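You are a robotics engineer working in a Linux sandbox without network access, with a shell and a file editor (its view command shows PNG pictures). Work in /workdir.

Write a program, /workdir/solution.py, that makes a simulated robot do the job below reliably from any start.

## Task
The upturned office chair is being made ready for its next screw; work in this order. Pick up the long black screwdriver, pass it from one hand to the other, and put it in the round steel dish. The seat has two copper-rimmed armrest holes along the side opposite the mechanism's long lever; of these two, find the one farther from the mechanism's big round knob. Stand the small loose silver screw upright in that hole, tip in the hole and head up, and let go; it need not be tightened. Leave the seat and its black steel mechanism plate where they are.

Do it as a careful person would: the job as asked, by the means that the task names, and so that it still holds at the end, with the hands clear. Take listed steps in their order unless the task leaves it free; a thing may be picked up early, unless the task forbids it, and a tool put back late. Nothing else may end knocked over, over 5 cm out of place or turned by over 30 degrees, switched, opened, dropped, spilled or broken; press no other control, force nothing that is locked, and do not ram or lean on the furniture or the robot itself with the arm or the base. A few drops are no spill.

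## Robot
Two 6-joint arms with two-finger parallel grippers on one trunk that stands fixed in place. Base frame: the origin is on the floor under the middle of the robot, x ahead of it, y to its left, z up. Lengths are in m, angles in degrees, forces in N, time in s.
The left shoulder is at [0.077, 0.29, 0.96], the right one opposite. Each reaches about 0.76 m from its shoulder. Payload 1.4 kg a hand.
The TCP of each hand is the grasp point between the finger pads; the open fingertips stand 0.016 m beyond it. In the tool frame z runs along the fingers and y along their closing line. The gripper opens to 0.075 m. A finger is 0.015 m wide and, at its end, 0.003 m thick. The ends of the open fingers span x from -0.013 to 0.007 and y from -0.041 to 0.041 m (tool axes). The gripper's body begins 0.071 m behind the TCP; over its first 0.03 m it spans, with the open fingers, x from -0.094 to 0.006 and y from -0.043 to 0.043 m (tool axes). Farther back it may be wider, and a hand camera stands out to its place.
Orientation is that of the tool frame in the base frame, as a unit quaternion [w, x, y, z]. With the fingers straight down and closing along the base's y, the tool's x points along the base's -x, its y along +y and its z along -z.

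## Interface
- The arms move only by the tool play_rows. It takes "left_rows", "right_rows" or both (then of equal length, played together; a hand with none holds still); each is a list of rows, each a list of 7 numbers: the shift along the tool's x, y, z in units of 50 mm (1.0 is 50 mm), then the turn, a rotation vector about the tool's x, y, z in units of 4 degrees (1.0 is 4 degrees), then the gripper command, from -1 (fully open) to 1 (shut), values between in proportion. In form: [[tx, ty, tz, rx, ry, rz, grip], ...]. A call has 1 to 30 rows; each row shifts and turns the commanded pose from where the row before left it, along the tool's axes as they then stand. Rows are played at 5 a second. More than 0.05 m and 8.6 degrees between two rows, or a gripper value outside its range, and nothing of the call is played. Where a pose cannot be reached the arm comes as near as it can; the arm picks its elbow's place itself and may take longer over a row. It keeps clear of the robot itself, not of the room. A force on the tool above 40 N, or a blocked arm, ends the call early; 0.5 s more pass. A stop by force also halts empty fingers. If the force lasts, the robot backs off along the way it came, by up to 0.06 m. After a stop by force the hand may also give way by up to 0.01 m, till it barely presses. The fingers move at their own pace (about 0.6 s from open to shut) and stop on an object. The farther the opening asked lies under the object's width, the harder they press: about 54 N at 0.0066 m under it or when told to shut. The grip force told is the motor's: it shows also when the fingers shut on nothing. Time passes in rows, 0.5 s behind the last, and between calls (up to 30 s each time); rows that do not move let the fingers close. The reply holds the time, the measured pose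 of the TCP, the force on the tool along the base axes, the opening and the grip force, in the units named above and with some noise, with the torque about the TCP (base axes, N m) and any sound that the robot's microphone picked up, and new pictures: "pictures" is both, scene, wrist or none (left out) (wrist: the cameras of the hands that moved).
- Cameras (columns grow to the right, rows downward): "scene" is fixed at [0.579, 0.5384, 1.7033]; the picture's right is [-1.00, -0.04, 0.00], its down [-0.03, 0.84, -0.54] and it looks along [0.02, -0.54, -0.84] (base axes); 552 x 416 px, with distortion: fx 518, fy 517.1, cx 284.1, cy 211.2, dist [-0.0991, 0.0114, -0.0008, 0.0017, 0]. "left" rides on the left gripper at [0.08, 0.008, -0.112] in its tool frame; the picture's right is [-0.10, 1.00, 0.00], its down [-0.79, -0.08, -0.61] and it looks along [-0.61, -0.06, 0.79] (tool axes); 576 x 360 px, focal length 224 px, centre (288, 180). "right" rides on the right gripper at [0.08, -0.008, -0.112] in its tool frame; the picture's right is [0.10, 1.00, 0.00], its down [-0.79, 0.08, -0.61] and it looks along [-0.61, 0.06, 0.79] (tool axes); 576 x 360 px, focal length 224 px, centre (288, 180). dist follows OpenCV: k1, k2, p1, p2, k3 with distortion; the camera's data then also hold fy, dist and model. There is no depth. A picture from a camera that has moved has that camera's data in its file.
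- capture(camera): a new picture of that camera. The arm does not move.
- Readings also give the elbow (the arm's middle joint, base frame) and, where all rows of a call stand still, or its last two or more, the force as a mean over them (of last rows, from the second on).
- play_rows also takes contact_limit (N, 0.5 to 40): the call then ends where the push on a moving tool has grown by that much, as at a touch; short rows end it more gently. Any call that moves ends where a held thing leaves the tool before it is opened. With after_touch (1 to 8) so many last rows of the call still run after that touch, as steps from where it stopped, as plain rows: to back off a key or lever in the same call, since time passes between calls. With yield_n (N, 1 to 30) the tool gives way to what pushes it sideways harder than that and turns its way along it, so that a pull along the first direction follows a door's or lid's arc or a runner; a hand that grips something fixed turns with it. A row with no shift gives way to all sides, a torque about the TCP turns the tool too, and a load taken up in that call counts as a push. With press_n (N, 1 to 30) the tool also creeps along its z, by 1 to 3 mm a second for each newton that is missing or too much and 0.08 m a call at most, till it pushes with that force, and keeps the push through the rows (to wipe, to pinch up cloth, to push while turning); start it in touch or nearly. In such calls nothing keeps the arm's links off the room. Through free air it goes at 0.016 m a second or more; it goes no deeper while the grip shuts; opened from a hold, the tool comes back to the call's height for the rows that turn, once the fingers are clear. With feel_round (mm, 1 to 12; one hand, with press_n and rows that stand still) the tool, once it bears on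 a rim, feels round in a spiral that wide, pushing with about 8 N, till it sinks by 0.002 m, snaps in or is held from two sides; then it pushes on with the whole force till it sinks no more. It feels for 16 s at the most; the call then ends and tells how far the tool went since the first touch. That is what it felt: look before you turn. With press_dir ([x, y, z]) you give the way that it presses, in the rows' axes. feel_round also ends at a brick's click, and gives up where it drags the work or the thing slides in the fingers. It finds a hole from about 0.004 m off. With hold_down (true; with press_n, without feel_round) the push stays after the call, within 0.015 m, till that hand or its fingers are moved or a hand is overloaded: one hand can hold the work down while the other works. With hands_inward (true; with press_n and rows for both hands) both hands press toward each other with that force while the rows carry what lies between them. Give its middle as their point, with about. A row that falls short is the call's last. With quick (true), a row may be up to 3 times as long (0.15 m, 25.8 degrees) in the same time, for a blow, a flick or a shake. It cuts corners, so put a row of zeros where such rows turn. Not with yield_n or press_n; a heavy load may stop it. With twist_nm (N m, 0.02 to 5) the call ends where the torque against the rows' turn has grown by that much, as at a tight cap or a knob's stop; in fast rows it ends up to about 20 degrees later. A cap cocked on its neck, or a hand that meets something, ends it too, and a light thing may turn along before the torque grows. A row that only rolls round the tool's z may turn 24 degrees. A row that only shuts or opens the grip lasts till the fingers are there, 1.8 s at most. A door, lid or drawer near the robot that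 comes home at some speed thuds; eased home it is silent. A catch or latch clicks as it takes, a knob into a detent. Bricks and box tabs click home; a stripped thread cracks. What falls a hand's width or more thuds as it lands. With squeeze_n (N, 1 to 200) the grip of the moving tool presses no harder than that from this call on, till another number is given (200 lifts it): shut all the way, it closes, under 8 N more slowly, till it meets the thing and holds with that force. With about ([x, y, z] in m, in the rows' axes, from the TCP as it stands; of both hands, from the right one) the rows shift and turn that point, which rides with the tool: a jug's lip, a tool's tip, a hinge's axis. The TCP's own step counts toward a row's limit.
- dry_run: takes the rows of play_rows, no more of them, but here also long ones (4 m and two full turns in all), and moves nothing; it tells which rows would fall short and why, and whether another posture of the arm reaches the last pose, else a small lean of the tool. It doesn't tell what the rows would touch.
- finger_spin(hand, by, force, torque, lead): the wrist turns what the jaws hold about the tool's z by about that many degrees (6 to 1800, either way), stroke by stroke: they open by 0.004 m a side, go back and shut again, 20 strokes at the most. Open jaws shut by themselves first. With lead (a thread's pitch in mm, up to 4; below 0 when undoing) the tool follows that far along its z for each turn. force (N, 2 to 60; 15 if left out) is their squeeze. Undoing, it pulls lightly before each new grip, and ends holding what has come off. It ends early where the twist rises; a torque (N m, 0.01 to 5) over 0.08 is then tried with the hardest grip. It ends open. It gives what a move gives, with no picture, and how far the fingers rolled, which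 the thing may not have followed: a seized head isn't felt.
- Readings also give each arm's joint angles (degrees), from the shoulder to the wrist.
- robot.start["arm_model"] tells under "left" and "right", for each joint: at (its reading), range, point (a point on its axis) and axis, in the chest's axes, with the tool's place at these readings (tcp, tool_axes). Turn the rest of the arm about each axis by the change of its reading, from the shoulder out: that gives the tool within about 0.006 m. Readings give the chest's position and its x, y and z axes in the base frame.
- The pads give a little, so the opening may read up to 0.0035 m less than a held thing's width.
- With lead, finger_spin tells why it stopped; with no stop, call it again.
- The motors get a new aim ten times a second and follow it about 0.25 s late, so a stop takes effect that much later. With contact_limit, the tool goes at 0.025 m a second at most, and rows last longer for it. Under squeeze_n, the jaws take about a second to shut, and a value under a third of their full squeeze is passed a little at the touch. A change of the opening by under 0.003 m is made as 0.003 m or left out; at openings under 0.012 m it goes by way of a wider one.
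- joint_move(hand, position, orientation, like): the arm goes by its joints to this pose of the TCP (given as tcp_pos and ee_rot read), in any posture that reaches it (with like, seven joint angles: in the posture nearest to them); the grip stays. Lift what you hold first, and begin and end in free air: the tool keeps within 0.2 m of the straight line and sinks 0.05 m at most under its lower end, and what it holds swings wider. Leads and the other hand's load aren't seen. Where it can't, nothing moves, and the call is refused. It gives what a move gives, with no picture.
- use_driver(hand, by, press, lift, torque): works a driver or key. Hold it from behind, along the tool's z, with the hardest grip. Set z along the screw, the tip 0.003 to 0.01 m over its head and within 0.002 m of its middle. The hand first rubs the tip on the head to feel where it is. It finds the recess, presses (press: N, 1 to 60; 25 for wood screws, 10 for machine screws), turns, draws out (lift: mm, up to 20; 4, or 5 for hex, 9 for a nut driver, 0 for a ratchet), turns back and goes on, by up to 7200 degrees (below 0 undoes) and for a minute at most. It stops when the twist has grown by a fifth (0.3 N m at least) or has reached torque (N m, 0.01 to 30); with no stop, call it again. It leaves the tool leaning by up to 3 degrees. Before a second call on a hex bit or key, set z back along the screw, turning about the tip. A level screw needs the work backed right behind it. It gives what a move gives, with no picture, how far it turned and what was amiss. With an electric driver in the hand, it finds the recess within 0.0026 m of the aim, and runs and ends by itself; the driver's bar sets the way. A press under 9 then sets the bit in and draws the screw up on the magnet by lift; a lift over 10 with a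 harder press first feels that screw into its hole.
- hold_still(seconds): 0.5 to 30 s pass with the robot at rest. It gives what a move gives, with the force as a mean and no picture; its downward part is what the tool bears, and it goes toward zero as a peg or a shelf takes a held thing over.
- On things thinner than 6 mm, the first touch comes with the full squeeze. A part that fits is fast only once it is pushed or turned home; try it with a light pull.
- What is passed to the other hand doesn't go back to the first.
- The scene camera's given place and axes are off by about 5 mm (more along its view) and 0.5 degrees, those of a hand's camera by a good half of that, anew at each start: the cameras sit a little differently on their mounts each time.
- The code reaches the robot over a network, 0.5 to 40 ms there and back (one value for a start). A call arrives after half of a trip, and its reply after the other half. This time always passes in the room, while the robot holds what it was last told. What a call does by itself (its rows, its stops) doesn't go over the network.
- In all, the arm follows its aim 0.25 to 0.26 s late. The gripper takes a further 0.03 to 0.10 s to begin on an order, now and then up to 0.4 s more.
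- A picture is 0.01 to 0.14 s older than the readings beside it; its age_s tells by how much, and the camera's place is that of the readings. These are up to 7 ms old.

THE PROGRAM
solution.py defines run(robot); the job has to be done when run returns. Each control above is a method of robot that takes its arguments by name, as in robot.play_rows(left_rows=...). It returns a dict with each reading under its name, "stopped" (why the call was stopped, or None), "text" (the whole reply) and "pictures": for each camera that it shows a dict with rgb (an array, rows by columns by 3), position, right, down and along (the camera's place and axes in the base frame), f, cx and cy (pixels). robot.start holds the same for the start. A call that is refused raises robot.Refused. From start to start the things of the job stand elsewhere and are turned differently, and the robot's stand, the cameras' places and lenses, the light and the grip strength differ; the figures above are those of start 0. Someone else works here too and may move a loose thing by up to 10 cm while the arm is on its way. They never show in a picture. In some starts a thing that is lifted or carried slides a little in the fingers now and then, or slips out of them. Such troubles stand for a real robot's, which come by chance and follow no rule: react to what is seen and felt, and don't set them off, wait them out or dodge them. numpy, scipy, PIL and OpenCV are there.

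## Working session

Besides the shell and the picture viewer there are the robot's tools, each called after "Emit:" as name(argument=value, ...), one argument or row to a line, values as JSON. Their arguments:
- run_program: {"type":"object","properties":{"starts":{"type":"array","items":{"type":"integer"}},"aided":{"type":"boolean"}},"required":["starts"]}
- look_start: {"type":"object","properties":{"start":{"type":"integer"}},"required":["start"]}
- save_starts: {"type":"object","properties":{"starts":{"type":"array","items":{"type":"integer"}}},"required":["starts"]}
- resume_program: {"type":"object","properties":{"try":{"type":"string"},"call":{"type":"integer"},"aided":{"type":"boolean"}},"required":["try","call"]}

Start 0 reads:
t: 0.0
left_tcp_pos: [0.3073, 0.1308, 1.0104]
left_ee_rot: [0.002, 0.001, 1.0, 0.002]
left_ft_force: [-0.1, -0.1, 0.2]
left_ft_torque: [0.02, -0.02, -0.03]
left_grip_width: 0.075
left_grasp_force: 0.0
left_joint angles: [30.3, 14.7, 0.0, 81.0, 84.3, 90.3, 30.2]
left_elbow: [0.1349, 0.256, 1.2148]
right_tcp_pos: [0.2727, -0.4483, 1.0075]
right_ee_rot: [0.003, 0.0, 1.0, -0.001]
right_ft_force: [-1.3, 0.3, -0.5]
right_ft_torque: [-0.02, 0.03, -0.01]
right_grip_width: 0.075
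right_grasp_force: 0.1
right_joint angles: [-30.1, 5.3, 0.0, 92.7, 81.7, 89.9, -30.1]
right_elbow: [0.098, -0.3221, 1.223]
chest position: [0.0, 0.0, 0.9599]
chest axes: [[1.0, 0.0, 0.0], [0.0, 1.0, 0.0], [0.0, 0.0, 1.0]]
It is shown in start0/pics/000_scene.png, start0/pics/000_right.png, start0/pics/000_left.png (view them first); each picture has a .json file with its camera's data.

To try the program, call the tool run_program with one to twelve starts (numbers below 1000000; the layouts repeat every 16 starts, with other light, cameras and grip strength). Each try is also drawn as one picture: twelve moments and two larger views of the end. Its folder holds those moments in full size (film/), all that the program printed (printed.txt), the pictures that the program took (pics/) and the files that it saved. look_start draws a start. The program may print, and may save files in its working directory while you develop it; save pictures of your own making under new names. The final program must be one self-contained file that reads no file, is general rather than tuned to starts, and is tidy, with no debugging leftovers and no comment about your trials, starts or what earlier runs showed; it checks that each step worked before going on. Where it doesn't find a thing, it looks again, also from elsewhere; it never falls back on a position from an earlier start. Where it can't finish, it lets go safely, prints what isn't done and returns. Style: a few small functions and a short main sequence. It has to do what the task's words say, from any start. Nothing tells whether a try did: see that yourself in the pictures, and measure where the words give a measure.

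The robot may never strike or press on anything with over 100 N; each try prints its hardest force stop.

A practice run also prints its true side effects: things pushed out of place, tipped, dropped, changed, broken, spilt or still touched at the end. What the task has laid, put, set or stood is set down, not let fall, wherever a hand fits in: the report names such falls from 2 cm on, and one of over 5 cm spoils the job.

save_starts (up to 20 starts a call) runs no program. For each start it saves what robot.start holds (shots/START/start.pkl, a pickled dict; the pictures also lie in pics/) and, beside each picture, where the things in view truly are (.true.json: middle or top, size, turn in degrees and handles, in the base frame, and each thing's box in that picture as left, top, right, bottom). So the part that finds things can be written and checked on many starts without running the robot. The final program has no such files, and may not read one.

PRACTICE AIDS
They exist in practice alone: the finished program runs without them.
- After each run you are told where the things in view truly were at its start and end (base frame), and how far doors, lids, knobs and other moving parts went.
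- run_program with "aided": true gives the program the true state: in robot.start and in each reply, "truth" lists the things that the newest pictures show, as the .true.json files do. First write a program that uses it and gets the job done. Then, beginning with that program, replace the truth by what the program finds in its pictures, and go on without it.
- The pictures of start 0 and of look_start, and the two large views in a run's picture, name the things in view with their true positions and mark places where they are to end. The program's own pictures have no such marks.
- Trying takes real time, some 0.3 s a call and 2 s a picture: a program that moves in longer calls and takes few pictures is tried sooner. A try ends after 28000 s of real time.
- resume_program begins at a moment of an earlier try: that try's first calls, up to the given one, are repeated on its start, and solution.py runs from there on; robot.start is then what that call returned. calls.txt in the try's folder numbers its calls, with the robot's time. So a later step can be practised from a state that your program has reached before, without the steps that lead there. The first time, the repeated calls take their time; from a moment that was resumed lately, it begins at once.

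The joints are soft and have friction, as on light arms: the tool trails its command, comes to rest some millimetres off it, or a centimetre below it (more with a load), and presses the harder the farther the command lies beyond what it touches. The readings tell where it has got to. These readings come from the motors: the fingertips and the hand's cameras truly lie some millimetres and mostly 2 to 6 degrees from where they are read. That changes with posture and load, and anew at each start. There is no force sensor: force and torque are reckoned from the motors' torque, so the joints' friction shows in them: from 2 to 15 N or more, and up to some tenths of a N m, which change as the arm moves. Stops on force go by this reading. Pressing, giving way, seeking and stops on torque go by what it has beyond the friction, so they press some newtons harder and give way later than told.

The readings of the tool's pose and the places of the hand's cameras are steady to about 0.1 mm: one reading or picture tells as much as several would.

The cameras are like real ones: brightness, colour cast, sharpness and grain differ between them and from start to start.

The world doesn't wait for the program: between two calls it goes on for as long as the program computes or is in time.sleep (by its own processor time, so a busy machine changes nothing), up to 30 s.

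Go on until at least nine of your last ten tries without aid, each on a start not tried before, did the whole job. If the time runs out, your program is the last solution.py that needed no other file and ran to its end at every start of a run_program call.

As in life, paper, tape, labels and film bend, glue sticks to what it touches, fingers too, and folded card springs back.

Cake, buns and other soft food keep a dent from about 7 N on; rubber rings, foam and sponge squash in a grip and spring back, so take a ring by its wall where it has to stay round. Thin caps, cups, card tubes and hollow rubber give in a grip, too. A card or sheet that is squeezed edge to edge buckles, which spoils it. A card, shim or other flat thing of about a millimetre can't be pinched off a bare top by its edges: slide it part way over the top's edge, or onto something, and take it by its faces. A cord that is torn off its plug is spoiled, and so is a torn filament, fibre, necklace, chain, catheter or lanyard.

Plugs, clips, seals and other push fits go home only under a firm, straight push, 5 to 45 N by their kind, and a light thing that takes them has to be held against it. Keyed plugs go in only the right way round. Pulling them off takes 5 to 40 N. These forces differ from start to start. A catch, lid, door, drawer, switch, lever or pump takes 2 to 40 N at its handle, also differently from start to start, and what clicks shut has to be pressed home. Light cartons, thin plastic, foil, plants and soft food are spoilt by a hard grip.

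```bash
cd /workdir; ls -laR . | head -50; for f in start0/pics/*.json; do echo $f; cat $f; echo; done; nproc; free -g; python3 -c "import cv2, scipy, numpy; print(cv2.__version__, scipy.__version__, numpy.__version__)"; pip list 2>/dev/null
```

```text
.:
total 16
drwxr-xr-x  4 agent agent 4096 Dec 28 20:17 .
drwxr-xr-x 22 root  root  4096 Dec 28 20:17 ..
drwxr-xr-x  2 agent agent 4096 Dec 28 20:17 pics
drwxr-xr-x  3 agent agent 4096 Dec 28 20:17 start0

./pics:
total 8
drwxr-xr-x 2 agent agent 4096 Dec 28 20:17 .
drwxr-xr-x 4 agent agent 4096 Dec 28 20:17 ..

./start0:
total 12
drwxr-xr-x 3 agent agent 4096 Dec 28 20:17 .
drwxr-xr-x 4 agent agent 4096 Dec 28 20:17 ..
drwxr-xr-x 2 agent agent 4096 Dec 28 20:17 pics

./start0/pics:
total 972
drwxr-xr-x 2 agent agent   4096 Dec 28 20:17 .
drwxr-xr-x 3 agent agent   4096 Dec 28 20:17 ..
-rw-r--r-- 1 agent agent    197 Jan  1  1970 000_left.json
-rw-r--r-- 1 agent agent 338297 Jan  1  1970 000_left.png
-rw-r--r-- 1 agent agent    199 Jan  1  1970 000_right.json
-rw-r--r-- 1 agent agent 314815 Jan  1  1970 000_right.png
-rw-r--r-- 1 agent agent    277 Jan  1  1970 000_scene.json
-rw-r--r-- 1 agent agent 318501 Jan  1  1970 000_scene.png
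start0/pics/000_left.json
{"position": [0.2267, 0.1398, 1.1209], "right": [0.099, 0.9951, 0.0041], "down": [0.7844, -0.0806, 0.615], "along": [0.6123, -0.0577, -0.7885], "f": 223.5, "cx": 288.0, "cy": 180.0, "age_s": 0.039}
start0/pics/000_right.json
{"position": [0.1914, -0.4561, 1.1187], "right": [-0.0973, 0.9953, -0.0011], "down": [0.7829, 0.0772, 0.6174], "along": [0.6145, 0.0592, -0.7867], "f": 223.5, "cx": 288.0, "cy": 180.0, "age_s": 0.03}
start0/pics/000_scene.json
{"position": [0.579, 0.5384, 1.7033], "right": [-0.9992, -0.0407, 0.0], "down": [-0.0342, 0.8396, -0.5422], "along": [0.0221, -0.5417, -0.8403], "f": 518.0, "cx": 284.1, "cy": 211.2, "fy": 517.1, "dist": [-0.0991, 0.0114, -0.0008, 0.0017, 0], "model": "radial", "age_s": 0.045}
2
               total        used        free      shared  buff/cache   available
Mem:               3           0           3           0           0           3
Swap:              0           0           0
4.12.0 1.16.1 2.3.5
```

View /workdir/start0/pics/000_scene.png

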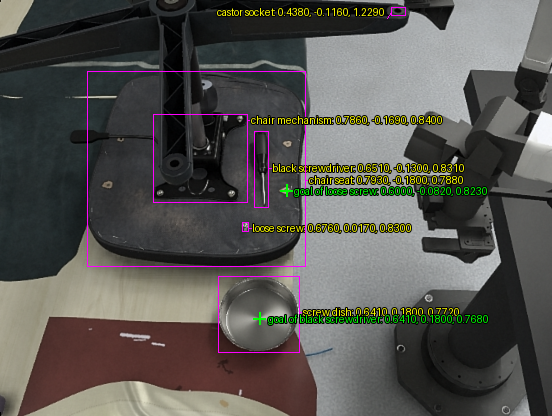

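View /workdir/start0/pics/000_left.png

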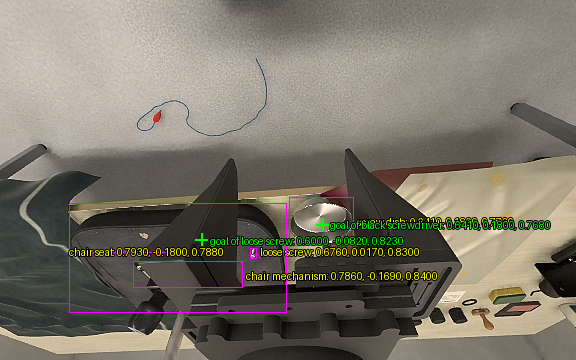

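View /workdir/start0/pics/000_right.png

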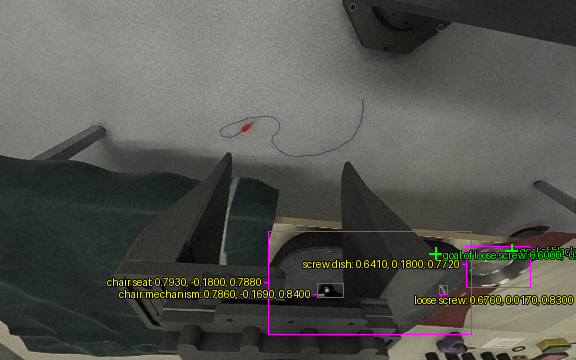

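Emit:
save_starts(
  starts=[0,1,2,3,4,5,6,7,8,9,10,11,12,13,14,15],
)

```text
shots/0: start.pkl, pics/000_scene.true.json, pics/000_right.true.json, pics/000_left.true.json
shots/1: start.pkl, pics/000_scene.true.json, pics/000_right.true.json, pics/000_left.true.json
shots/2: start.pkl, pics/000_scene.true.json, pics/000_right.true.json, pics/000_left.true.json
shots/3: start.pkl, pics/000_scene.true.json, pics/000_right.true.json, pics/000_left.true.json
shots/4: start.pkl, pics/000_scene.true.json, pics/000_right.true.json, pics/000_left.true.json
shots/5: start.pkl, pics/000_scene.true.json, pics/000_right.true.json, pics/000_left.true.json
shots/6: start.pkl, pics/000_scene.true.json, pics/000_right.true.json, pics/000_left.true.json
shots/7: start.pkl, pics/000_scene.true.json, pics/000_right.true.json, pics/000_left.true.json
shots/8: start.pkl, pics/000_scene.true.json, pics/000_right.true.json, pics/000_left.true.json
start 9: the simulator could not run this start; take another
shots/10: start.pkl, pics/000_scene.true.json, pics/000_right.true.json, pics/000_left.true.json
shots/11: start.pkl, pics/000_scene.true.json, pics/000_right.true.json, pics/000_left.true.json
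start 12: the simulator could not run this start; take another
shots/13: start.pkl, pics/000_scene.true.json, pics/000_right.true.json, pics/000_left.true.json
shots/14: start.pkl, pics/000_scene.true.json, pics/000_right.true.json, pics/000_left.true.json
shots/15: start.pkl, pics/000_scene.true.json, pics/000_right.true.json, pics/000_left.true.json
```

```bash
cd /workdir; ls shots/0 shots/0/pics; cat shots/0/pics/000_scene.true.json; echo; python3 -c "
import pickle, numpy as np
d=pickle.load(open('shots/0/start.pkl','rb'))
for k,v in d.items():
    if k=='pictures':
        for c,p in v.items():
            print(c,{kk:(vv if kk!='rgb' else vv.shape) for kk,vv in p.items()})
    else: print(k,':',v)
"
```

```text
shots/0:
pics
start.pkl

shots/0/pics:
000_left.json
000_left.png
000_left.true.json
000_right.json
000_right.png
000_right.true.json
000_scene.json
000_scene.png
000_scene.true.json
{"time_s": 0.0, "things": [{"name": "black screwdriver", "centre": [0.651, -0.13, 0.831], "size": [0.186, 0.03, 0.03], "yaw": -84.0, "tilt": 5, "foot_top_z": [0.808, 0.855], "box": [254, 131, 268, 207]}, {"name": "screw dish", "centre": [0.641, 0.18, 0.772], "size": [0.15, 0.146, 0.042], "yaw": 173.0, "tilt": 1, "foot_top_z": [0.749, 0.794], "box": [218, 276, 299, 352]}, {"name": "loose screw", "centre": [0.676, 0.017, 0.83], "size": [0.013, 0.013, 0.021], "yaw": -132.0, "tilt": 0, "foot_top_z": [0.82, 0.841], "box": [242, 222, 248, 231]}, {"name": "chair seat", "centre": [0.793, -0.18, 0.788], "size": [0.516, 0.459, 0.076], "yaw": -90.0, "tilt": 0, "foot_top_z": [0.75, 0.826], "box": [87, 71, 305, 266]}, {"name": "chair mechanism", "centre": [0.786, -0.169, 0.84], "size": [0.239, 0.178, 0.039], "yaw": -90.0, "tilt": 0, "foot_top_z": [0.82, 0.859], "box": [153, 114, 247, 202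]}, {"name": "castor socket", "centre": [0.438, -0.116, 1.229], "moves": "turns", "axis": [0.0, 0.0, 1.0], "pivot": [0.438, -0.116, 1.24], "now": -0.0, "shut_open": [0.0, 360.0], "box": [391, 7, 405, 15]}]}
stopped : None
text : t: 0.0
left_tcp_pos: [0.3073, 0.1308, 1.0104]
left_ee_rot: [0.002, 0.001, 1.0, 0.002]
left_ft_force: [-0.1, -0.1, 0.2]
left_ft_torque: [0.02, -0.02, -0.03]
left_grip_width: 0.075
left_grasp_force: 0.0
left_joint angles: [30.3, 14.7, 0.0, 81.0, 84.3, 90.3, 30.2]
left_elbow: [0.1349, 0.256, 1.2148]
right_tcp_pos: [0.2727, -0.4483, 1.0075]
right_ee_rot: [0.003, 0.0, 1.0, -0.001]
right_ft_force: [-1.3, 0.3, -0.5]
right_ft_torque: [-0.02, 0.03, -0.01]
right_grip_width: 0.075
right_grasp_force: 0.1
right_joint angles: [-30.1, 5.3, 0.0, 92.7, 81.7, 89.9, -30.1]
right_elbow: [0.098, -0.3221, 1.223]
chest position: [0.0, 0.0, 0.9599]
chest axes: [[1.0, 0.0, 0.0], [0.0, 1.0, 0.0], [0.0, 0.0, 1.0]]
t : 0.0
left_tcp_pos : [0.3073, 0.1308, 1.0104]
left_ee_rot : [0.002, 0.001, 1.0, 0.002]
left_ft_force : [-0.1, -0.1, 0.2]
left_ft_torque : [0.02, -0.02, -0.03]
left_grip_width : 0.075
left_grasp_force : 0.0
left_joint angles : [30.3, 14.7, 0.0, 81.0, 84.3, 90.3, 30.2]
left_elbow : [0.1349, 0.256, 1.2148]
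right_tcp_pos : [0.2727, -0.4483, 1.0075]
right_ee_rot : [0.003, 0.0, 1.0, -0.001]
right_ft_force : [-1.3, 0.3, -0.5]
right_ft_torque : [-0.02, 0.03, -0.01]
right_grip_width : 0.075
right_grasp_force : 0.1
right_joint angles : [-30.1, 5.3, 0.0, 92.7, 81.7, 89.9, -30.1]
right_elbow : [0.098, -0.3221, 1.223]
chest position : [0.0, 0.0, 0.9599]
chest axes : [[1.0, 0.0, 0.0], [0.0, 1.0, 0.0], [0.0, 0.0, 1.0]]
scene {'position': array([0.579 , 0.5384, 1.7033]), 'right': array([-0.9992, -0.0407,  0.    ]), 'down': array([-0.0342,  0.8396, -0.5422]), 'along': array([ 0.0221, -0.5417, -0.8403]), 'f': 518.0, 'cx': 284.1, 'cy': 211.2, 'fy': 517.1, 'dist': array([-0.0991,  0.0114, -0.0008,  0.0017,  0.    ]), 'model': 'radial', 'age_s': 0.045, 'rgb': (416, 552, 3)}
right {'position': array([ 0.1914, -0.4561,  1.1187]), 'right': array([-0.0973,  0.9953, -0.0011]), 'down': array([0.7829, 0.0772, 0.6174]), 'along': array([ 0.6145,  0.0592, -0.7867]), 'f': 223.5, 'cx': 288.0, 'cy': 180.0, 'age_s': 0.03, 'rgb': (360, 576, 3)}
left {'position': array([0.2267, 0.1398, 1.1209]), 'right': array([0.099 , 0.9951, 0.0041]), 'down': array([ 0.7844, -0.0806,  0.615 ]), 'along': array([ 0.6123, -0.0577, -0.7885]), 'f': 223.5, 'cx': 288.0, 'cy': 180.0, 'age_s': 0.039, 'rgb': (360, 576, 3)}
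arm_model : {'left': {'at': [30.26, 14.73, 0.0, 80.95, 84.29, 90.26, 30.18], 'range': [[-148.0, 173.0], [-88.0, 118.0], [0.0, 0.0], [2.0, 175.0], [-88.0, 88.0], [2.0, 178.0], [-118.0, 118.0]], 'point': [[0.06, 0.3, -0.0409], [0.0773, 0.2899, 0.0], [0.0773, 0.2899, 0.0], [0.1352, 0.2561, 0.2553], [0.3509, 0.1302, 0.2908], [0.3851, 0.1103, 0.2168], [0.3511, 0.1304, 0.1815]], 'axis': [[0.0, 0.0, -1.0], [0.504, 0.8637, 0.0], [0.0, 0.0, 0.0], [0.504, 0.8637, 0.0], [0.504, 0.8637, 0.0], [0.8637, -0.504, 0.0006], [-0.0028, -0.0037, 1.0]], 'slides': [False, False, False, False, False, False, False], 'tcp': [0.3074, 0.1309, 0.0504], 'tool_axes': [[-1.0, 0.0014, -0.0028], [0.0014, 1.0, 0.0037], [0.0028, 0.0037, -1.0]]}, 'right': {'at': [-30.08, 5.29, 0.0, 92.74, 81.69, 89.9, -30.06], 'range': [[-148.0, 173.0], [-88.0, 118.0], [0.0, 0.0], [2.0, 175.0], [-88.0, 88.0], [2.0, 178.0], [-118.0, 118.0]], 'point': [[0.06, -0.3, -0.0409], [0.0773, -0.31, 0.0], [0.0773, -0.31, 0.0], [0.0984, -0.3222, 0.2629], [0.3156, -0.448, 0.2881], [0.35, -0.468, 0.2143], [0.316, -0.4482, 0.1788]], 'axis': [[0.0, 0.0, 1.0], [0.5012, 0.8653, 0.0], [0.0, 0.0, 0.0], [0.5012, 0.8653, 0.0], [0.5012, 0.8653, 0.0], [-0.8653, 0.5012, -0.005], [0.0052, -0.001, -1.0]], 'slides': [False, False, False, False, False, False, False], 'tcp': [0.2727, -0.4483, 0.0476], 'tool_axes': [[-1.0, 0.0003, -0.0052], [0.0003, 1.0, -0.001], [0.0052, -0.001, -1.0]]}}
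```

```bash
cd /workdir; mkdir -p viz; python3 -c "
import pickle, numpy as np, cv2, os
ims=[]
for s in range(16):
    if not os.path.exists(f'shots/{s}/start.pkl'): continue
    d=pickle.load(open(f'shots/{s}/start.pkl','rb'))
    im=d['pictures']['scene']['rgb'].copy()
    print(s,im.shape, d['pictures']['scene']['position'],d['pictures']['scene']['along'], d['chest position'] if 'chest position' in d else None)
    cv2.putText(im,str(s),(5,25),0,1,(255,255,0),2)
    ims.append(im)
while len(ims)%6: ims.append(np.zeros_like(ims[0]))
for k in range(0,len(ims),6):
    m=np.vstack([np.hstack(ims[k:k+3]),np.hstack(ims[k+3:k+6])])
    cv2.imwrite(f'viz/m{k//6}.png',m[:,:,::-1])
"
```

```text
0 (416, 552, 3) [0.579  0.5384 1.7033] [ 0.0221 -0.5417 -0.8403] [0.0, 0.0, 0.9599]
1 (416, 552, 3) [1.1024 0.5304 1.5146] [-0.4375 -0.6461 -0.6254] [-0.0001, -0.0001, 0.96]
2 (416, 552, 3) [1.0613 0.497  1.5267] [-0.3788 -0.6628 -0.6459] [-0.0001, -0.0001, 0.96]
3 (416, 552, 3) [1.0264 0.4046 1.642 ] [-0.3578 -0.5656 -0.743 ] [0.0001, 0.0002, 0.9601]
4 (416, 552, 3) [1.1246 0.348  1.6532] [-0.5085 -0.4454 -0.7369] [0.0, -0.0002, 0.96]
5 (416, 552, 3) [1.1261 0.5488 1.5181] [-0.3977 -0.6669 -0.6302] [-0.0, -0.0001, 0.9599]
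6 (416, 552, 3) [0.6502 0.3278 1.7261] [-0.1021 -0.4831 -0.8696] [-0.0001, 0.0001, 0.9601]
7 (416, 552, 3) [1.1623 0.3011 1.5724] [-0.5499 -0.5108 -0.6608] [0.0001, -0.0001, 0.9601]
8 (416, 552, 3) [1.431  0.0116 1.4593] [-0.8136 -0.1819 -0.5522] [0.0, -0.0001, 0.96]
10 (416, 552, 3) [0.3744 0.5609 1.6103] [ 0.1755 -0.6452 -0.7436] [0.0002, -0.0002, 0.9601]
11 (416, 552, 3) [1.0383 0.5471 1.5104] [-0.4066 -0.6658 -0.6256] [0.0, 0.0001, 0.9601]
13 (416, 552, 3) [0.9928 0.73   1.4923] [-0.2397 -0.7372 -0.6317] [0.0002, 0.0001, 0.96]
14 (416, 552, 3) [0.7815 0.6004 1.5501] [-0.1802 -0.6914 -0.6996] [-0.0, -0.0, 0.9599]
15 (416, 552, 3) [1.2273 0.1143 1.6628] [-0.5745 -0.3822 -0.7238] [0.0002, 0.0, 0.96]
```

View /workdir/viz/m0.png

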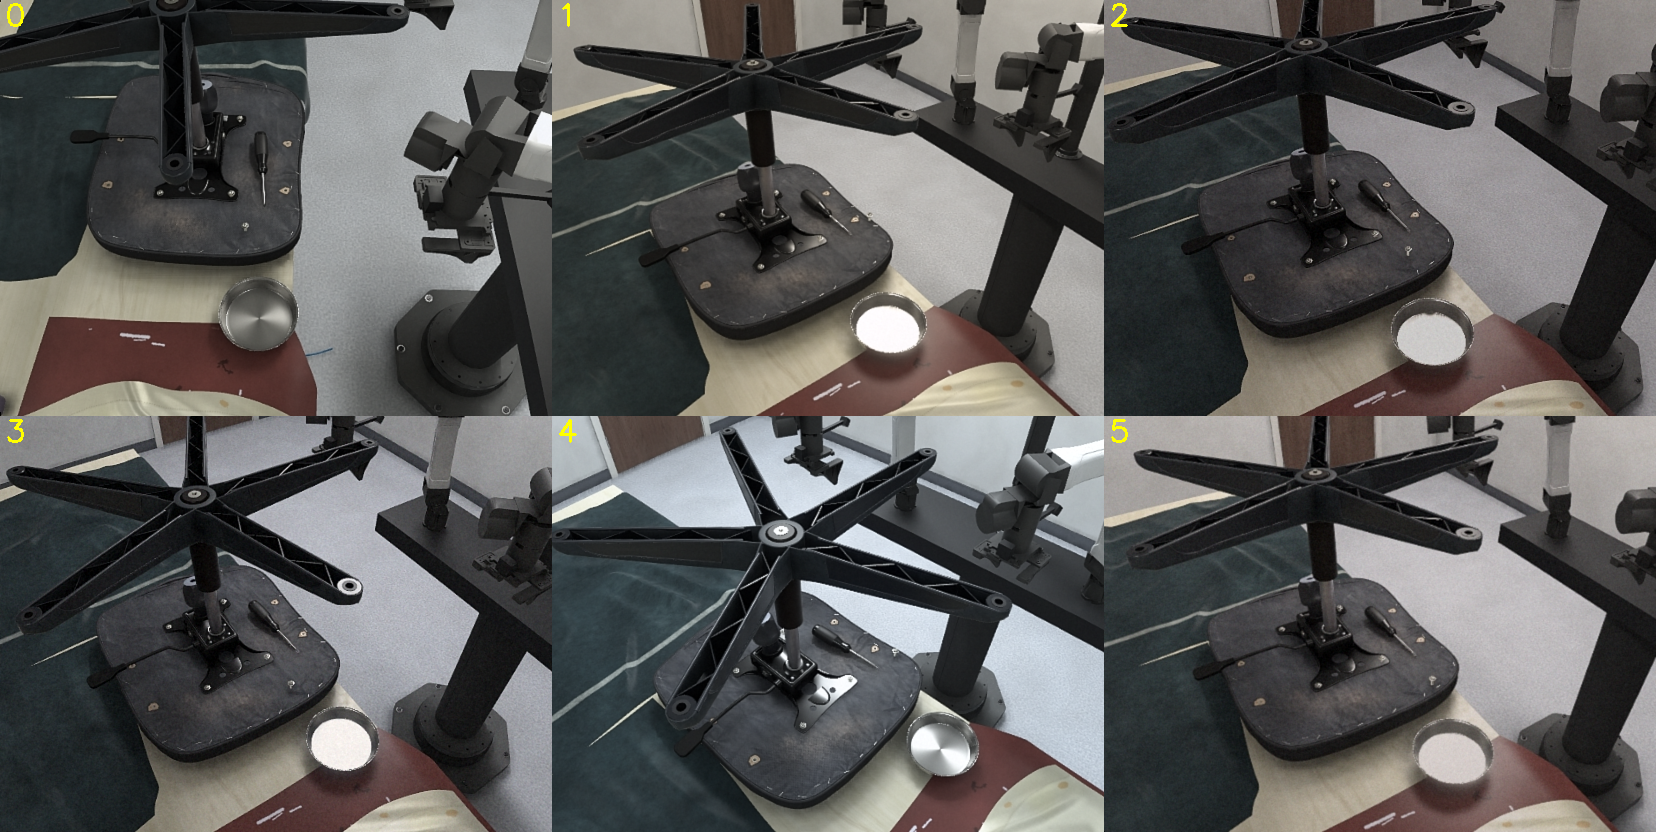

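View /workdir/viz/m1.png

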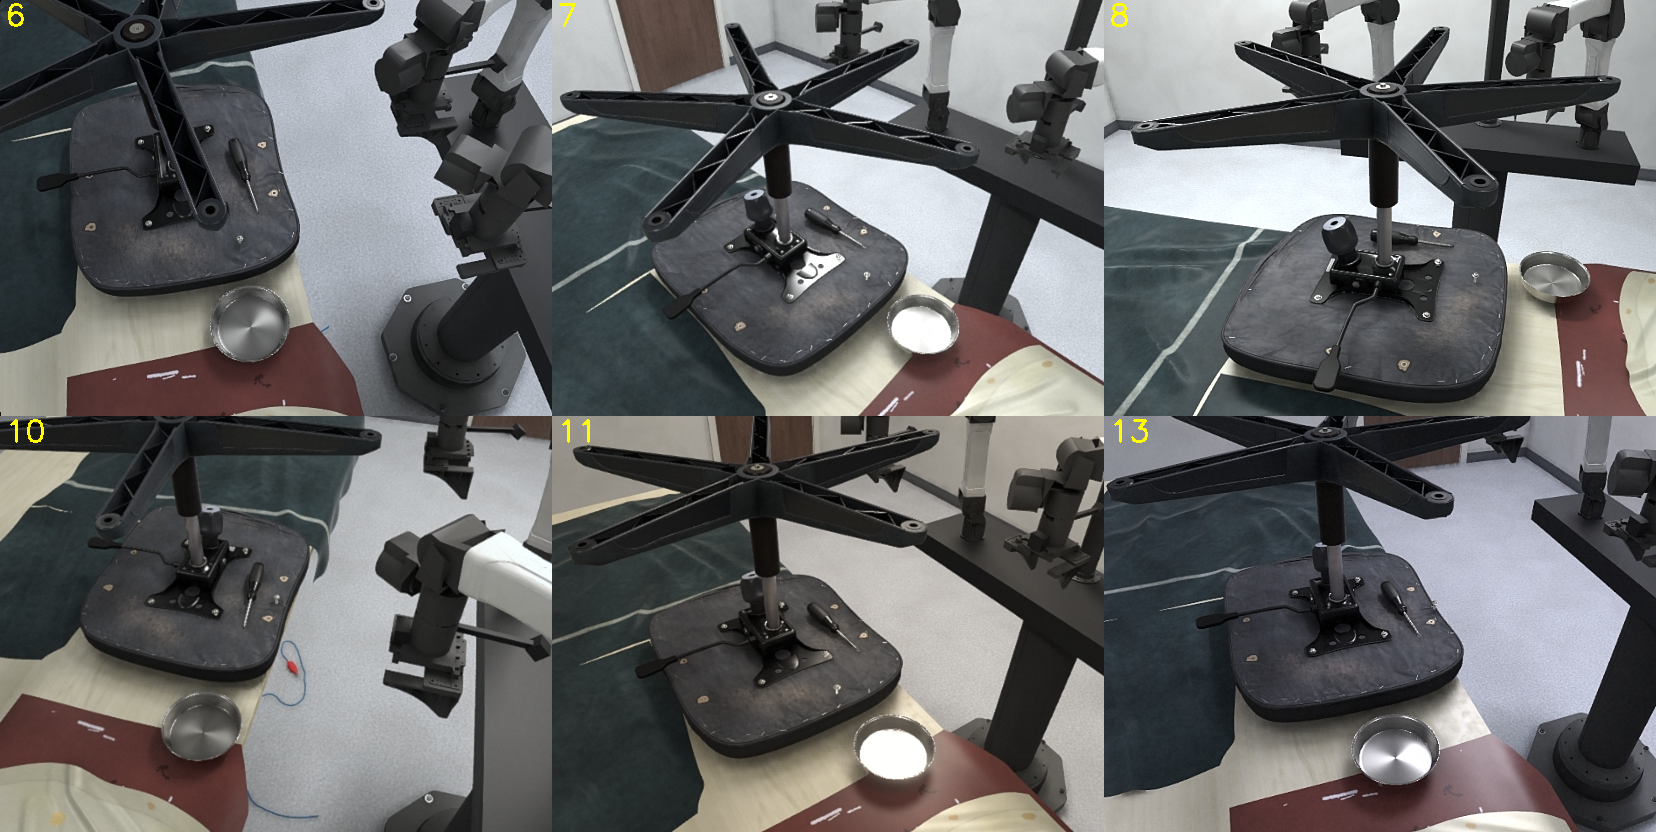

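View /workdir/viz/m2.png

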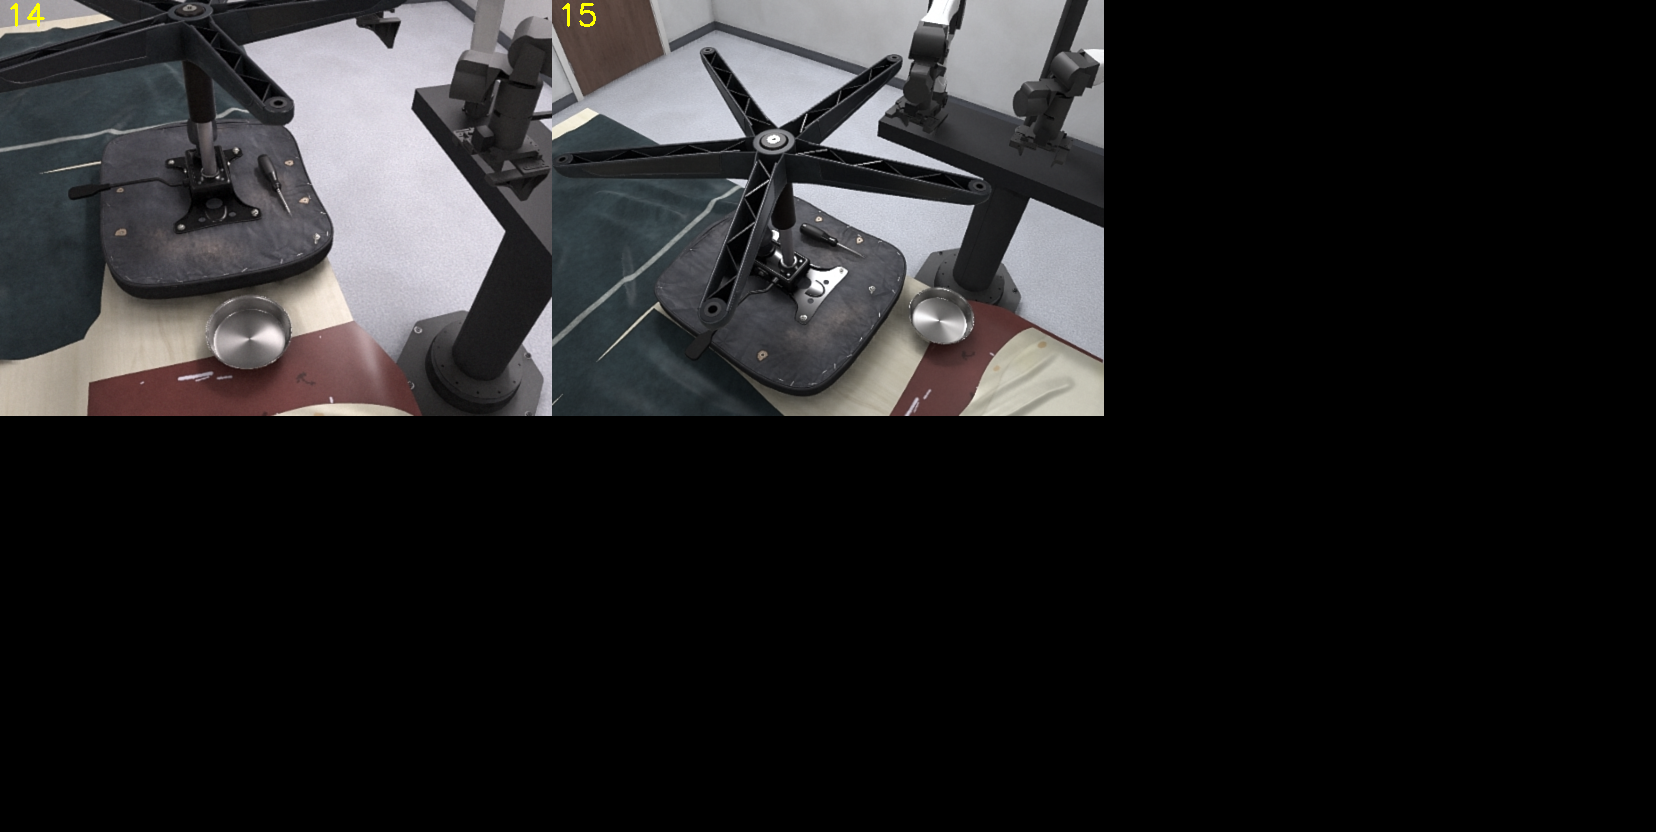

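```bash
cd /workdir; python3 -c "
import json,glob,pickle
for s in range(16):
    try: d=pickle.load(open(f'shots/{s}/start.pkl','rb'))
    except: continue
    T={}
    for c in ['scene','left','right']:
        for t in json.load(open(f'shots/{s}/pics/000_{c}.true.json'))['things']:
            T.setdefault(t['name'],(c,t))
    print('---',s, d['left_tcp_pos'], d['right_tcp_pos'])
    for n,(c,t) in T.items():
        print('  ',c,n,t['centre'],t.get('size'),t.get('yaw'),t.get('tilt'),t.get('foot_top_z'))
"
```

```text
--- 0 [0.3073, 0.1308, 1.0104] [0.2727, -0.4483, 1.0075]
   scene black screwdriver [0.651, -0.13, 0.831] [0.186, 0.03, 0.03] -84.0 5 [0.808, 0.855]
   scene screw dish [0.641, 0.18, 0.772] [0.15, 0.146, 0.042] 173.0 1 [0.749, 0.794]
   scene loose screw [0.676, 0.017, 0.83] [0.013, 0.013, 0.021] -132.0 0 [0.82, 0.841]
   scene chair seat [0.793, -0.18, 0.788] [0.516, 0.459, 0.076] -90.0 0 [0.75, 0.826]
   scene chair mechanism [0.786, -0.169, 0.84] [0.239, 0.178, 0.039] -90.0 0 [0.82, 0.859]
   scene castor socket [0.438, -0.116, 1.229] None None None None
--- 1 [0.2627, 0.0775, 1.0102] [0.2486, -0.4711, 1.0092]
   scene black screwdriver [0.651, -0.18, 0.831] [0.186, 0.03, 0.03] -84.0 5 [0.808, 0.855]
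   scene screw dish [0.709, 0.132, 0.772] [0.15, 0.146, 0.042] 85.0 1 [0.749, 0.794]
   scene loose screw [0.573, -0.111, 0.83] [0.013, 0.013, 0.021] 112.0 0 [0.82, 0.841]
   scene chair seat [0.793, -0.23, 0.788] [0.516, 0.459, 0.076] -90.0 0 [0.75, 0.826]
   scene chair mechanism [0.786, -0.219, 0.84] [0.239, 0.178, 0.039] -90.0 0 [0.82, 0.859]
   scene castor socket [0.438, -0.166, 1.229] None None None None
--- 2 [0.3061, 0.1316, 1.0114] [0.2478, -0.4801, 1.0088]
   scene black screwdriver [0.651, -0.23, 0.831] [0.186, 0.03, 0.03] -84.0 5 [0.808, 0.855]
   scene screw dish [0.726, 0.078, 0.772] [0.15, 0.146, 0.042] 82.0 1 [0.749, 0.794]
   scene loose screw [0.679, -0.084, 0.83] [0.013, 0.013, 0.021] -67.0 0 [0.82, 0.841]
   scene chair seat [0.793, -0.28, 0.788] [0.516, 0.459, 0.076] -90.0 0 [0.75, 0.826]
   scene chair mechanism [0.786, -0.269, 0.84] [0.239, 0.178, 0.039] -90.0 0 [0.82, 0.859]
   scene castor socket [0.438, -0.216, 1.229] None None None None
--- 3 [0.2595, 0.0875, 1.0103] [0.246, -0.4762, 1.0056]
   scene black screwdriver [0.651, -0.23, 0.831] [0.186, 0.03, 0.03] -84.0 5 [0.808, 0.855]
   scene screw dish [0.676, 0.076, 0.772] [0.15, 0.146, 0.042] 8.0 1 [0.749, 0.794]
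   scene loose screw [0.708, -0.069, 0.83] [0.013, 0.013, 0.021] -165.0 0 [0.82, 0.841]
   scene chair seat [0.793, -0.28, 0.788] [0.516, 0.459, 0.076] -90.0 0 [0.75, 0.826]
   scene chair mechanism [0.786, -0.269, 0.84] [0.239, 0.178, 0.039] -90.0 0 [0.82, 0.859]
   scene castor socket [0.438, -0.216, 1.229] None None None None
--- 4 [0.3021, 0.1436, 1.0105] [0.2773, -0.4339, 1.0046]
   scene black screwdriver [0.601, -0.08, 0.831] [0.186, 0.03, 0.03] -84.0 5 [0.808, 0.855]
   scene screw dish [0.636, 0.219, 0.772] [0.15, 0.146, 0.042] 1.0 1 [0.75, 0.794]
   scene loose screw [0.535, 0.015, 0.83] [0.013, 0.013, 0.021] 164.0 0 [0.82, 0.841]
   scene chair seat [0.743, -0.13, 0.788] [0.516, 0.459, 0.076] -90.0 0 [0.75, 0.826]
   scene chair mechanism [0.736, -0.119, 0.84] [0.239, 0.178, 0.039] -90.0 0 [0.82, 0.859]
   scene castor socket [0.388, -0.066, 1.229] None None None None
   scene leverless-side knobless-end plate screw [0.661, -0.014, 0.824] [0.013, 0.013, 0.021] 90.0 0 [0.814, 0.834]
--- 5 [0.2934, 0.1563, 1.0108] [0.2644, -0.4636, 1.0233]
   scene black screwdriver [0.701, -0.18, 0.831] [0.186, 0.03, 0.03] -84.0 5 [0.808, 0.855]
   scene screw dish [0.752, 0.136, 0.772] [0.15, 0.146, 0.042] 179.0 1 [0.749, 0.794]
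   scene loose screw [0.707, -0.003, 0.83] [0.013, 0.013, 0.021] -147.0 0 [0.82, 0.841]
   scene chair seat [0.843, -0.23, 0.788] [0.516, 0.459, 0.076] -90.0 0 [0.75, 0.826]
   scene chair mechanism [0.836, -0.219, 0.84] [0.239, 0.178, 0.039] -90.0 0 [0.82, 0.859]
   scene castor socket [0.488, -0.166, 1.229] None None None None
--- 6 [0.2655, 0.0599, 1.0098] [0.2635, -0.204, 1.01]
   scene black screwdriver [0.601, -0.28, 0.831] [0.186, 0.03, 0.03] -84.0 5 [0.808, 0.855]
   scene screw dish [0.65, 0.02, 0.772] [0.15, 0.146, 0.042] -90.0 1 [0.75, 0.794]
   scene loose screw [0.639, -0.135, 0.83] [0.013, 0.013, 0.021] -2.0 0 [0.82, 0.841]
   scene chair seat [0.743, -0.33, 0.788] [0.516, 0.459, 0.076] -90.0 0 [0.75, 0.826]
   scene chair mechanism [0.736, -0.319, 0.84] [0.239, 0.178, 0.039] -90.0 0 [0.82, 0.859]
   scene castor socket [0.388, -0.266, 1.229] None None None None
--- 7 [0.2596, 0.0876, 1.0101] [0.242, -0.4765, 1.0331]
   scene black screwdriver [0.601, -0.23, 0.831] [0.186, 0.03, 0.03] -84.0 5 [0.808, 0.855]
   scene screw dish [0.65, 0.07, 0.772] [0.15, 0.146, 0.042] -90.0 1 [0.75, 0.794]
   scene loose screw [0.66, -0.079, 0.83] [0.013, 0.013, 0.021] -141.0 0 [0.82, 0.841]
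   scene chair seat [0.743, -0.28, 0.788] [0.516, 0.459, 0.076] -90.0 0 [0.75, 0.826]
   scene chair mechanism [0.736, -0.269, 0.84] [0.239, 0.178, 0.039] -90.0 0 [0.82, 0.859]
   scene castor socket [0.388, -0.216, 1.229] None None None None
--- 8 [0.2545, 0.1013, 1.0105] [0.2687, -0.4465, 1.0061]
   scene black screwdriver [0.601, -0.13, 0.831] [0.186, 0.03, 0.03] -84.0 5 [0.808, 0.855]
   scene screw dish [0.598, 0.183, 0.772] [0.15, 0.146, 0.042] -172.0 1 [0.749, 0.794]
   scene loose screw [0.695, 0.016, 0.83] [0.013, 0.013, 0.021] 56.0 0 [0.82, 0.841]
   scene chair seat [0.743, -0.18, 0.788] [0.516, 0.459, 0.076] -90.0 0 [0.75, 0.826]
   scene chair mechanism [0.736, -0.169, 0.84] [0.239, 0.178, 0.039] -90.0 0 [0.82, 0.859]
   scene castor socket [0.583, -0.475, 1.229] None None None None
--- 10 [0.2556, 0.0975, 1.0102] [0.242, -0.4784, 1.0064]
   scene black screwdriver [0.651, -0.18, 0.831] [0.186, 0.03, 0.03] -84.0 5 [0.808, 0.855]
   scene screw dish [0.654, 0.133, 0.772] [0.15, 0.146, 0.042] -7.0 1 [0.749, 0.794]
   scene loose screw [0.595, -0.182, 0.83] [0.013, 0.013, 0.021] -50.0 0 [0.82, 0.841]
   scene chair seat [0.793, -0.23, 0.788] [0.516, 0.459, 0.076] -90.0 0 [0.75, 0.826]
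   scene chair mechanism [0.786, -0.219, 0.84] [0.239, 0.178, 0.039] -90.0 0 [0.82, 0.859]
   scene castor socket [0.438, -0.166, 1.229] None None None None
--- 11 [0.2575, 0.0916, 1.0097] [0.262, -0.4601, 1.0074]
   scene black screwdriver [0.601, -0.18, 0.831] [0.186, 0.03, 0.03] -84.0 5 [0.808, 0.855]
   scene screw dish [0.66, 0.135, 0.772] [0.15, 0.146, 0.042] -105.0 1 [0.749, 0.794]
   scene loose screw [0.695, -0.012, 0.83] [0.013, 0.013, 0.021] -51.0 0 [0.82, 0.841]
   scene chair seat [0.743, -0.23, 0.788] [0.516, 0.459, 0.076] -90.0 0 [0.75, 0.826]
   scene chair mechanism [0.736, -0.219, 0.84] [0.239, 0.178, 0.039] -90.0 0 [0.82, 0.859]
   scene castor socket [0.388, -0.166, 1.229] None None None None
--- 13 [0.2919, 0.1581, 1.0104] [0.2721, -0.4494, 1.0079]
   scene black screwdriver [0.701, -0.08, 0.831] [0.186, 0.03, 0.03] -84.0 5 [0.808, 0.855]
   scene screw dish [0.82, 0.237, 0.772] [0.15, 0.146, 0.042] 103.0 1 [0.749, 0.794]
   scene loose screw [0.626, -0.073, 0.83] [0.013, 0.013, 0.021] -64.0 0 [0.82, 0.841]
   scene chair seat [0.843, -0.13, 0.788] [0.516, 0.459, 0.076] -90.0 0 [0.75, 0.826]
   scene chair mechanism [0.836, -0.119, 0.84] [0.239, 0.178, 0.039] -90.0 0 [0.82, 0.859]
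   scene castor socket [0.488, -0.066, 1.229] None None None None
--- 14 [0.2597, 0.0874, 1.0106] [0.2583, -0.4594, 1.0043]
   scene black screwdriver [0.601, -0.18, 0.831] [0.186, 0.03, 0.03] -84.0 5 [0.808, 0.855]
   scene screw dish [0.725, 0.13, 0.772] [0.15, 0.146, 0.042] -90.0 1 [0.749, 0.794]
   scene loose screw [0.562, -0.013, 0.83] [0.013, 0.013, 0.021] -94.0 0 [0.82, 0.841]
   scene chair seat [0.743, -0.23, 0.788] [0.516, 0.459, 0.076] -90.0 0 [0.75, 0.826]
   scene chair mechanism [0.736, -0.219, 0.84] [0.239, 0.178, 0.039] -90.0 0 [0.82, 0.859]
--- 15 [0.2632, 0.0733, 1.0102] [0.3218, -0.2282, 1.0101]
   scene black screwdriver [0.651, -0.28, 0.831] [0.186, 0.03, 0.03] -84.0 5 [0.808, 0.855]
   scene screw dish [0.663, 0.032, 0.772] [0.15, 0.146, 0.042] -93.0 1 [0.749, 0.794]
   scene loose screw [0.718, -0.125, 0.83] [0.013, 0.013, 0.021] -124.0 0 [0.82, 0.841]
   scene chair seat [0.793, -0.33, 0.788] [0.516, 0.459, 0.076] -90.0 0 [0.75, 0.826]
   scene chair mechanism [0.786, -0.319, 0.84] [0.239, 0.178, 0.039] -90.0 0 [0.82, 0.859]
   scene castor socket [0.438, -0.266, 1.229] None None None None
```

```bash
cd /workdir; cat > util.py <<'E'
import pickle, json, numpy as np, cv2, os
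def load(s):
    return pickle.load(open(f'/workdir/shots/{s}/start.pkl','rb'))
def truth(s):
    T={}
    for c in ['scene','left','right']:
        for t in json.load(open(f'/workdir/shots/{s}/pics/000_{c}.true.json'))['things']:
            T.setdefault(t['name'],t)
    return T
def project(p,P):
    P=np.atleast_2d(P)-np.array(p['position'])
    x=P@np.array(p['right']);y=P@np.array(p['down']);z=P@np.array(p['along'])
    x=x/z;y=y/z
    if p.get('dist') is not None:
        k1,k2,p1,p2,k3=p['dist'];r2=x*x+y*y;f=1+k1*r2+k2*r2*r2+k3*r2**3
        x,y=x*f+2*p1*x*y+p2*(r2+2*x*x),y*f+p1*(r2+2*y*y)+2*p2*x*y
    return np.c_[x*p['f']+p['cx'],y*p.get('fy',p['f'])+p['cy']]
def starts():
    return sorted(int(x) for x in os.listdir('/workdir/shots') if os.path.exists(f'/workdir/shots/{x}/start.pkl'))
E
python3 -c "
from util import *
ims=[]
for s in starts():
    d=load(s);p=d['pictures']['scene'];T=truth(s)
    u=project(p,T['loose screw']['centre'])[0].astype(int)
    c=p['rgb'][u[1]-15:u[1]+15,u[0]-15:u[0]+15]
    ims.append(cv2.resize(c,None,fx=7,fy=7,interpolation=cv2.INTER_CUBIC))
cv2.imwrite('viz/a.png',np.vstack([np.hstack(ims[:7]),np.hstack(ims[7:14])])[:,:,::-1])
d=load(0);p=d['pictures']['scene']
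cv2.imwrite('viz/b.png',cv2.resize(p['rgb'][60:360,60:330],None,fx=4,fy=4,interpolation=cv2.INTER_CUBIC)[:,:,::-1])
"
```

```text
(no output)
```

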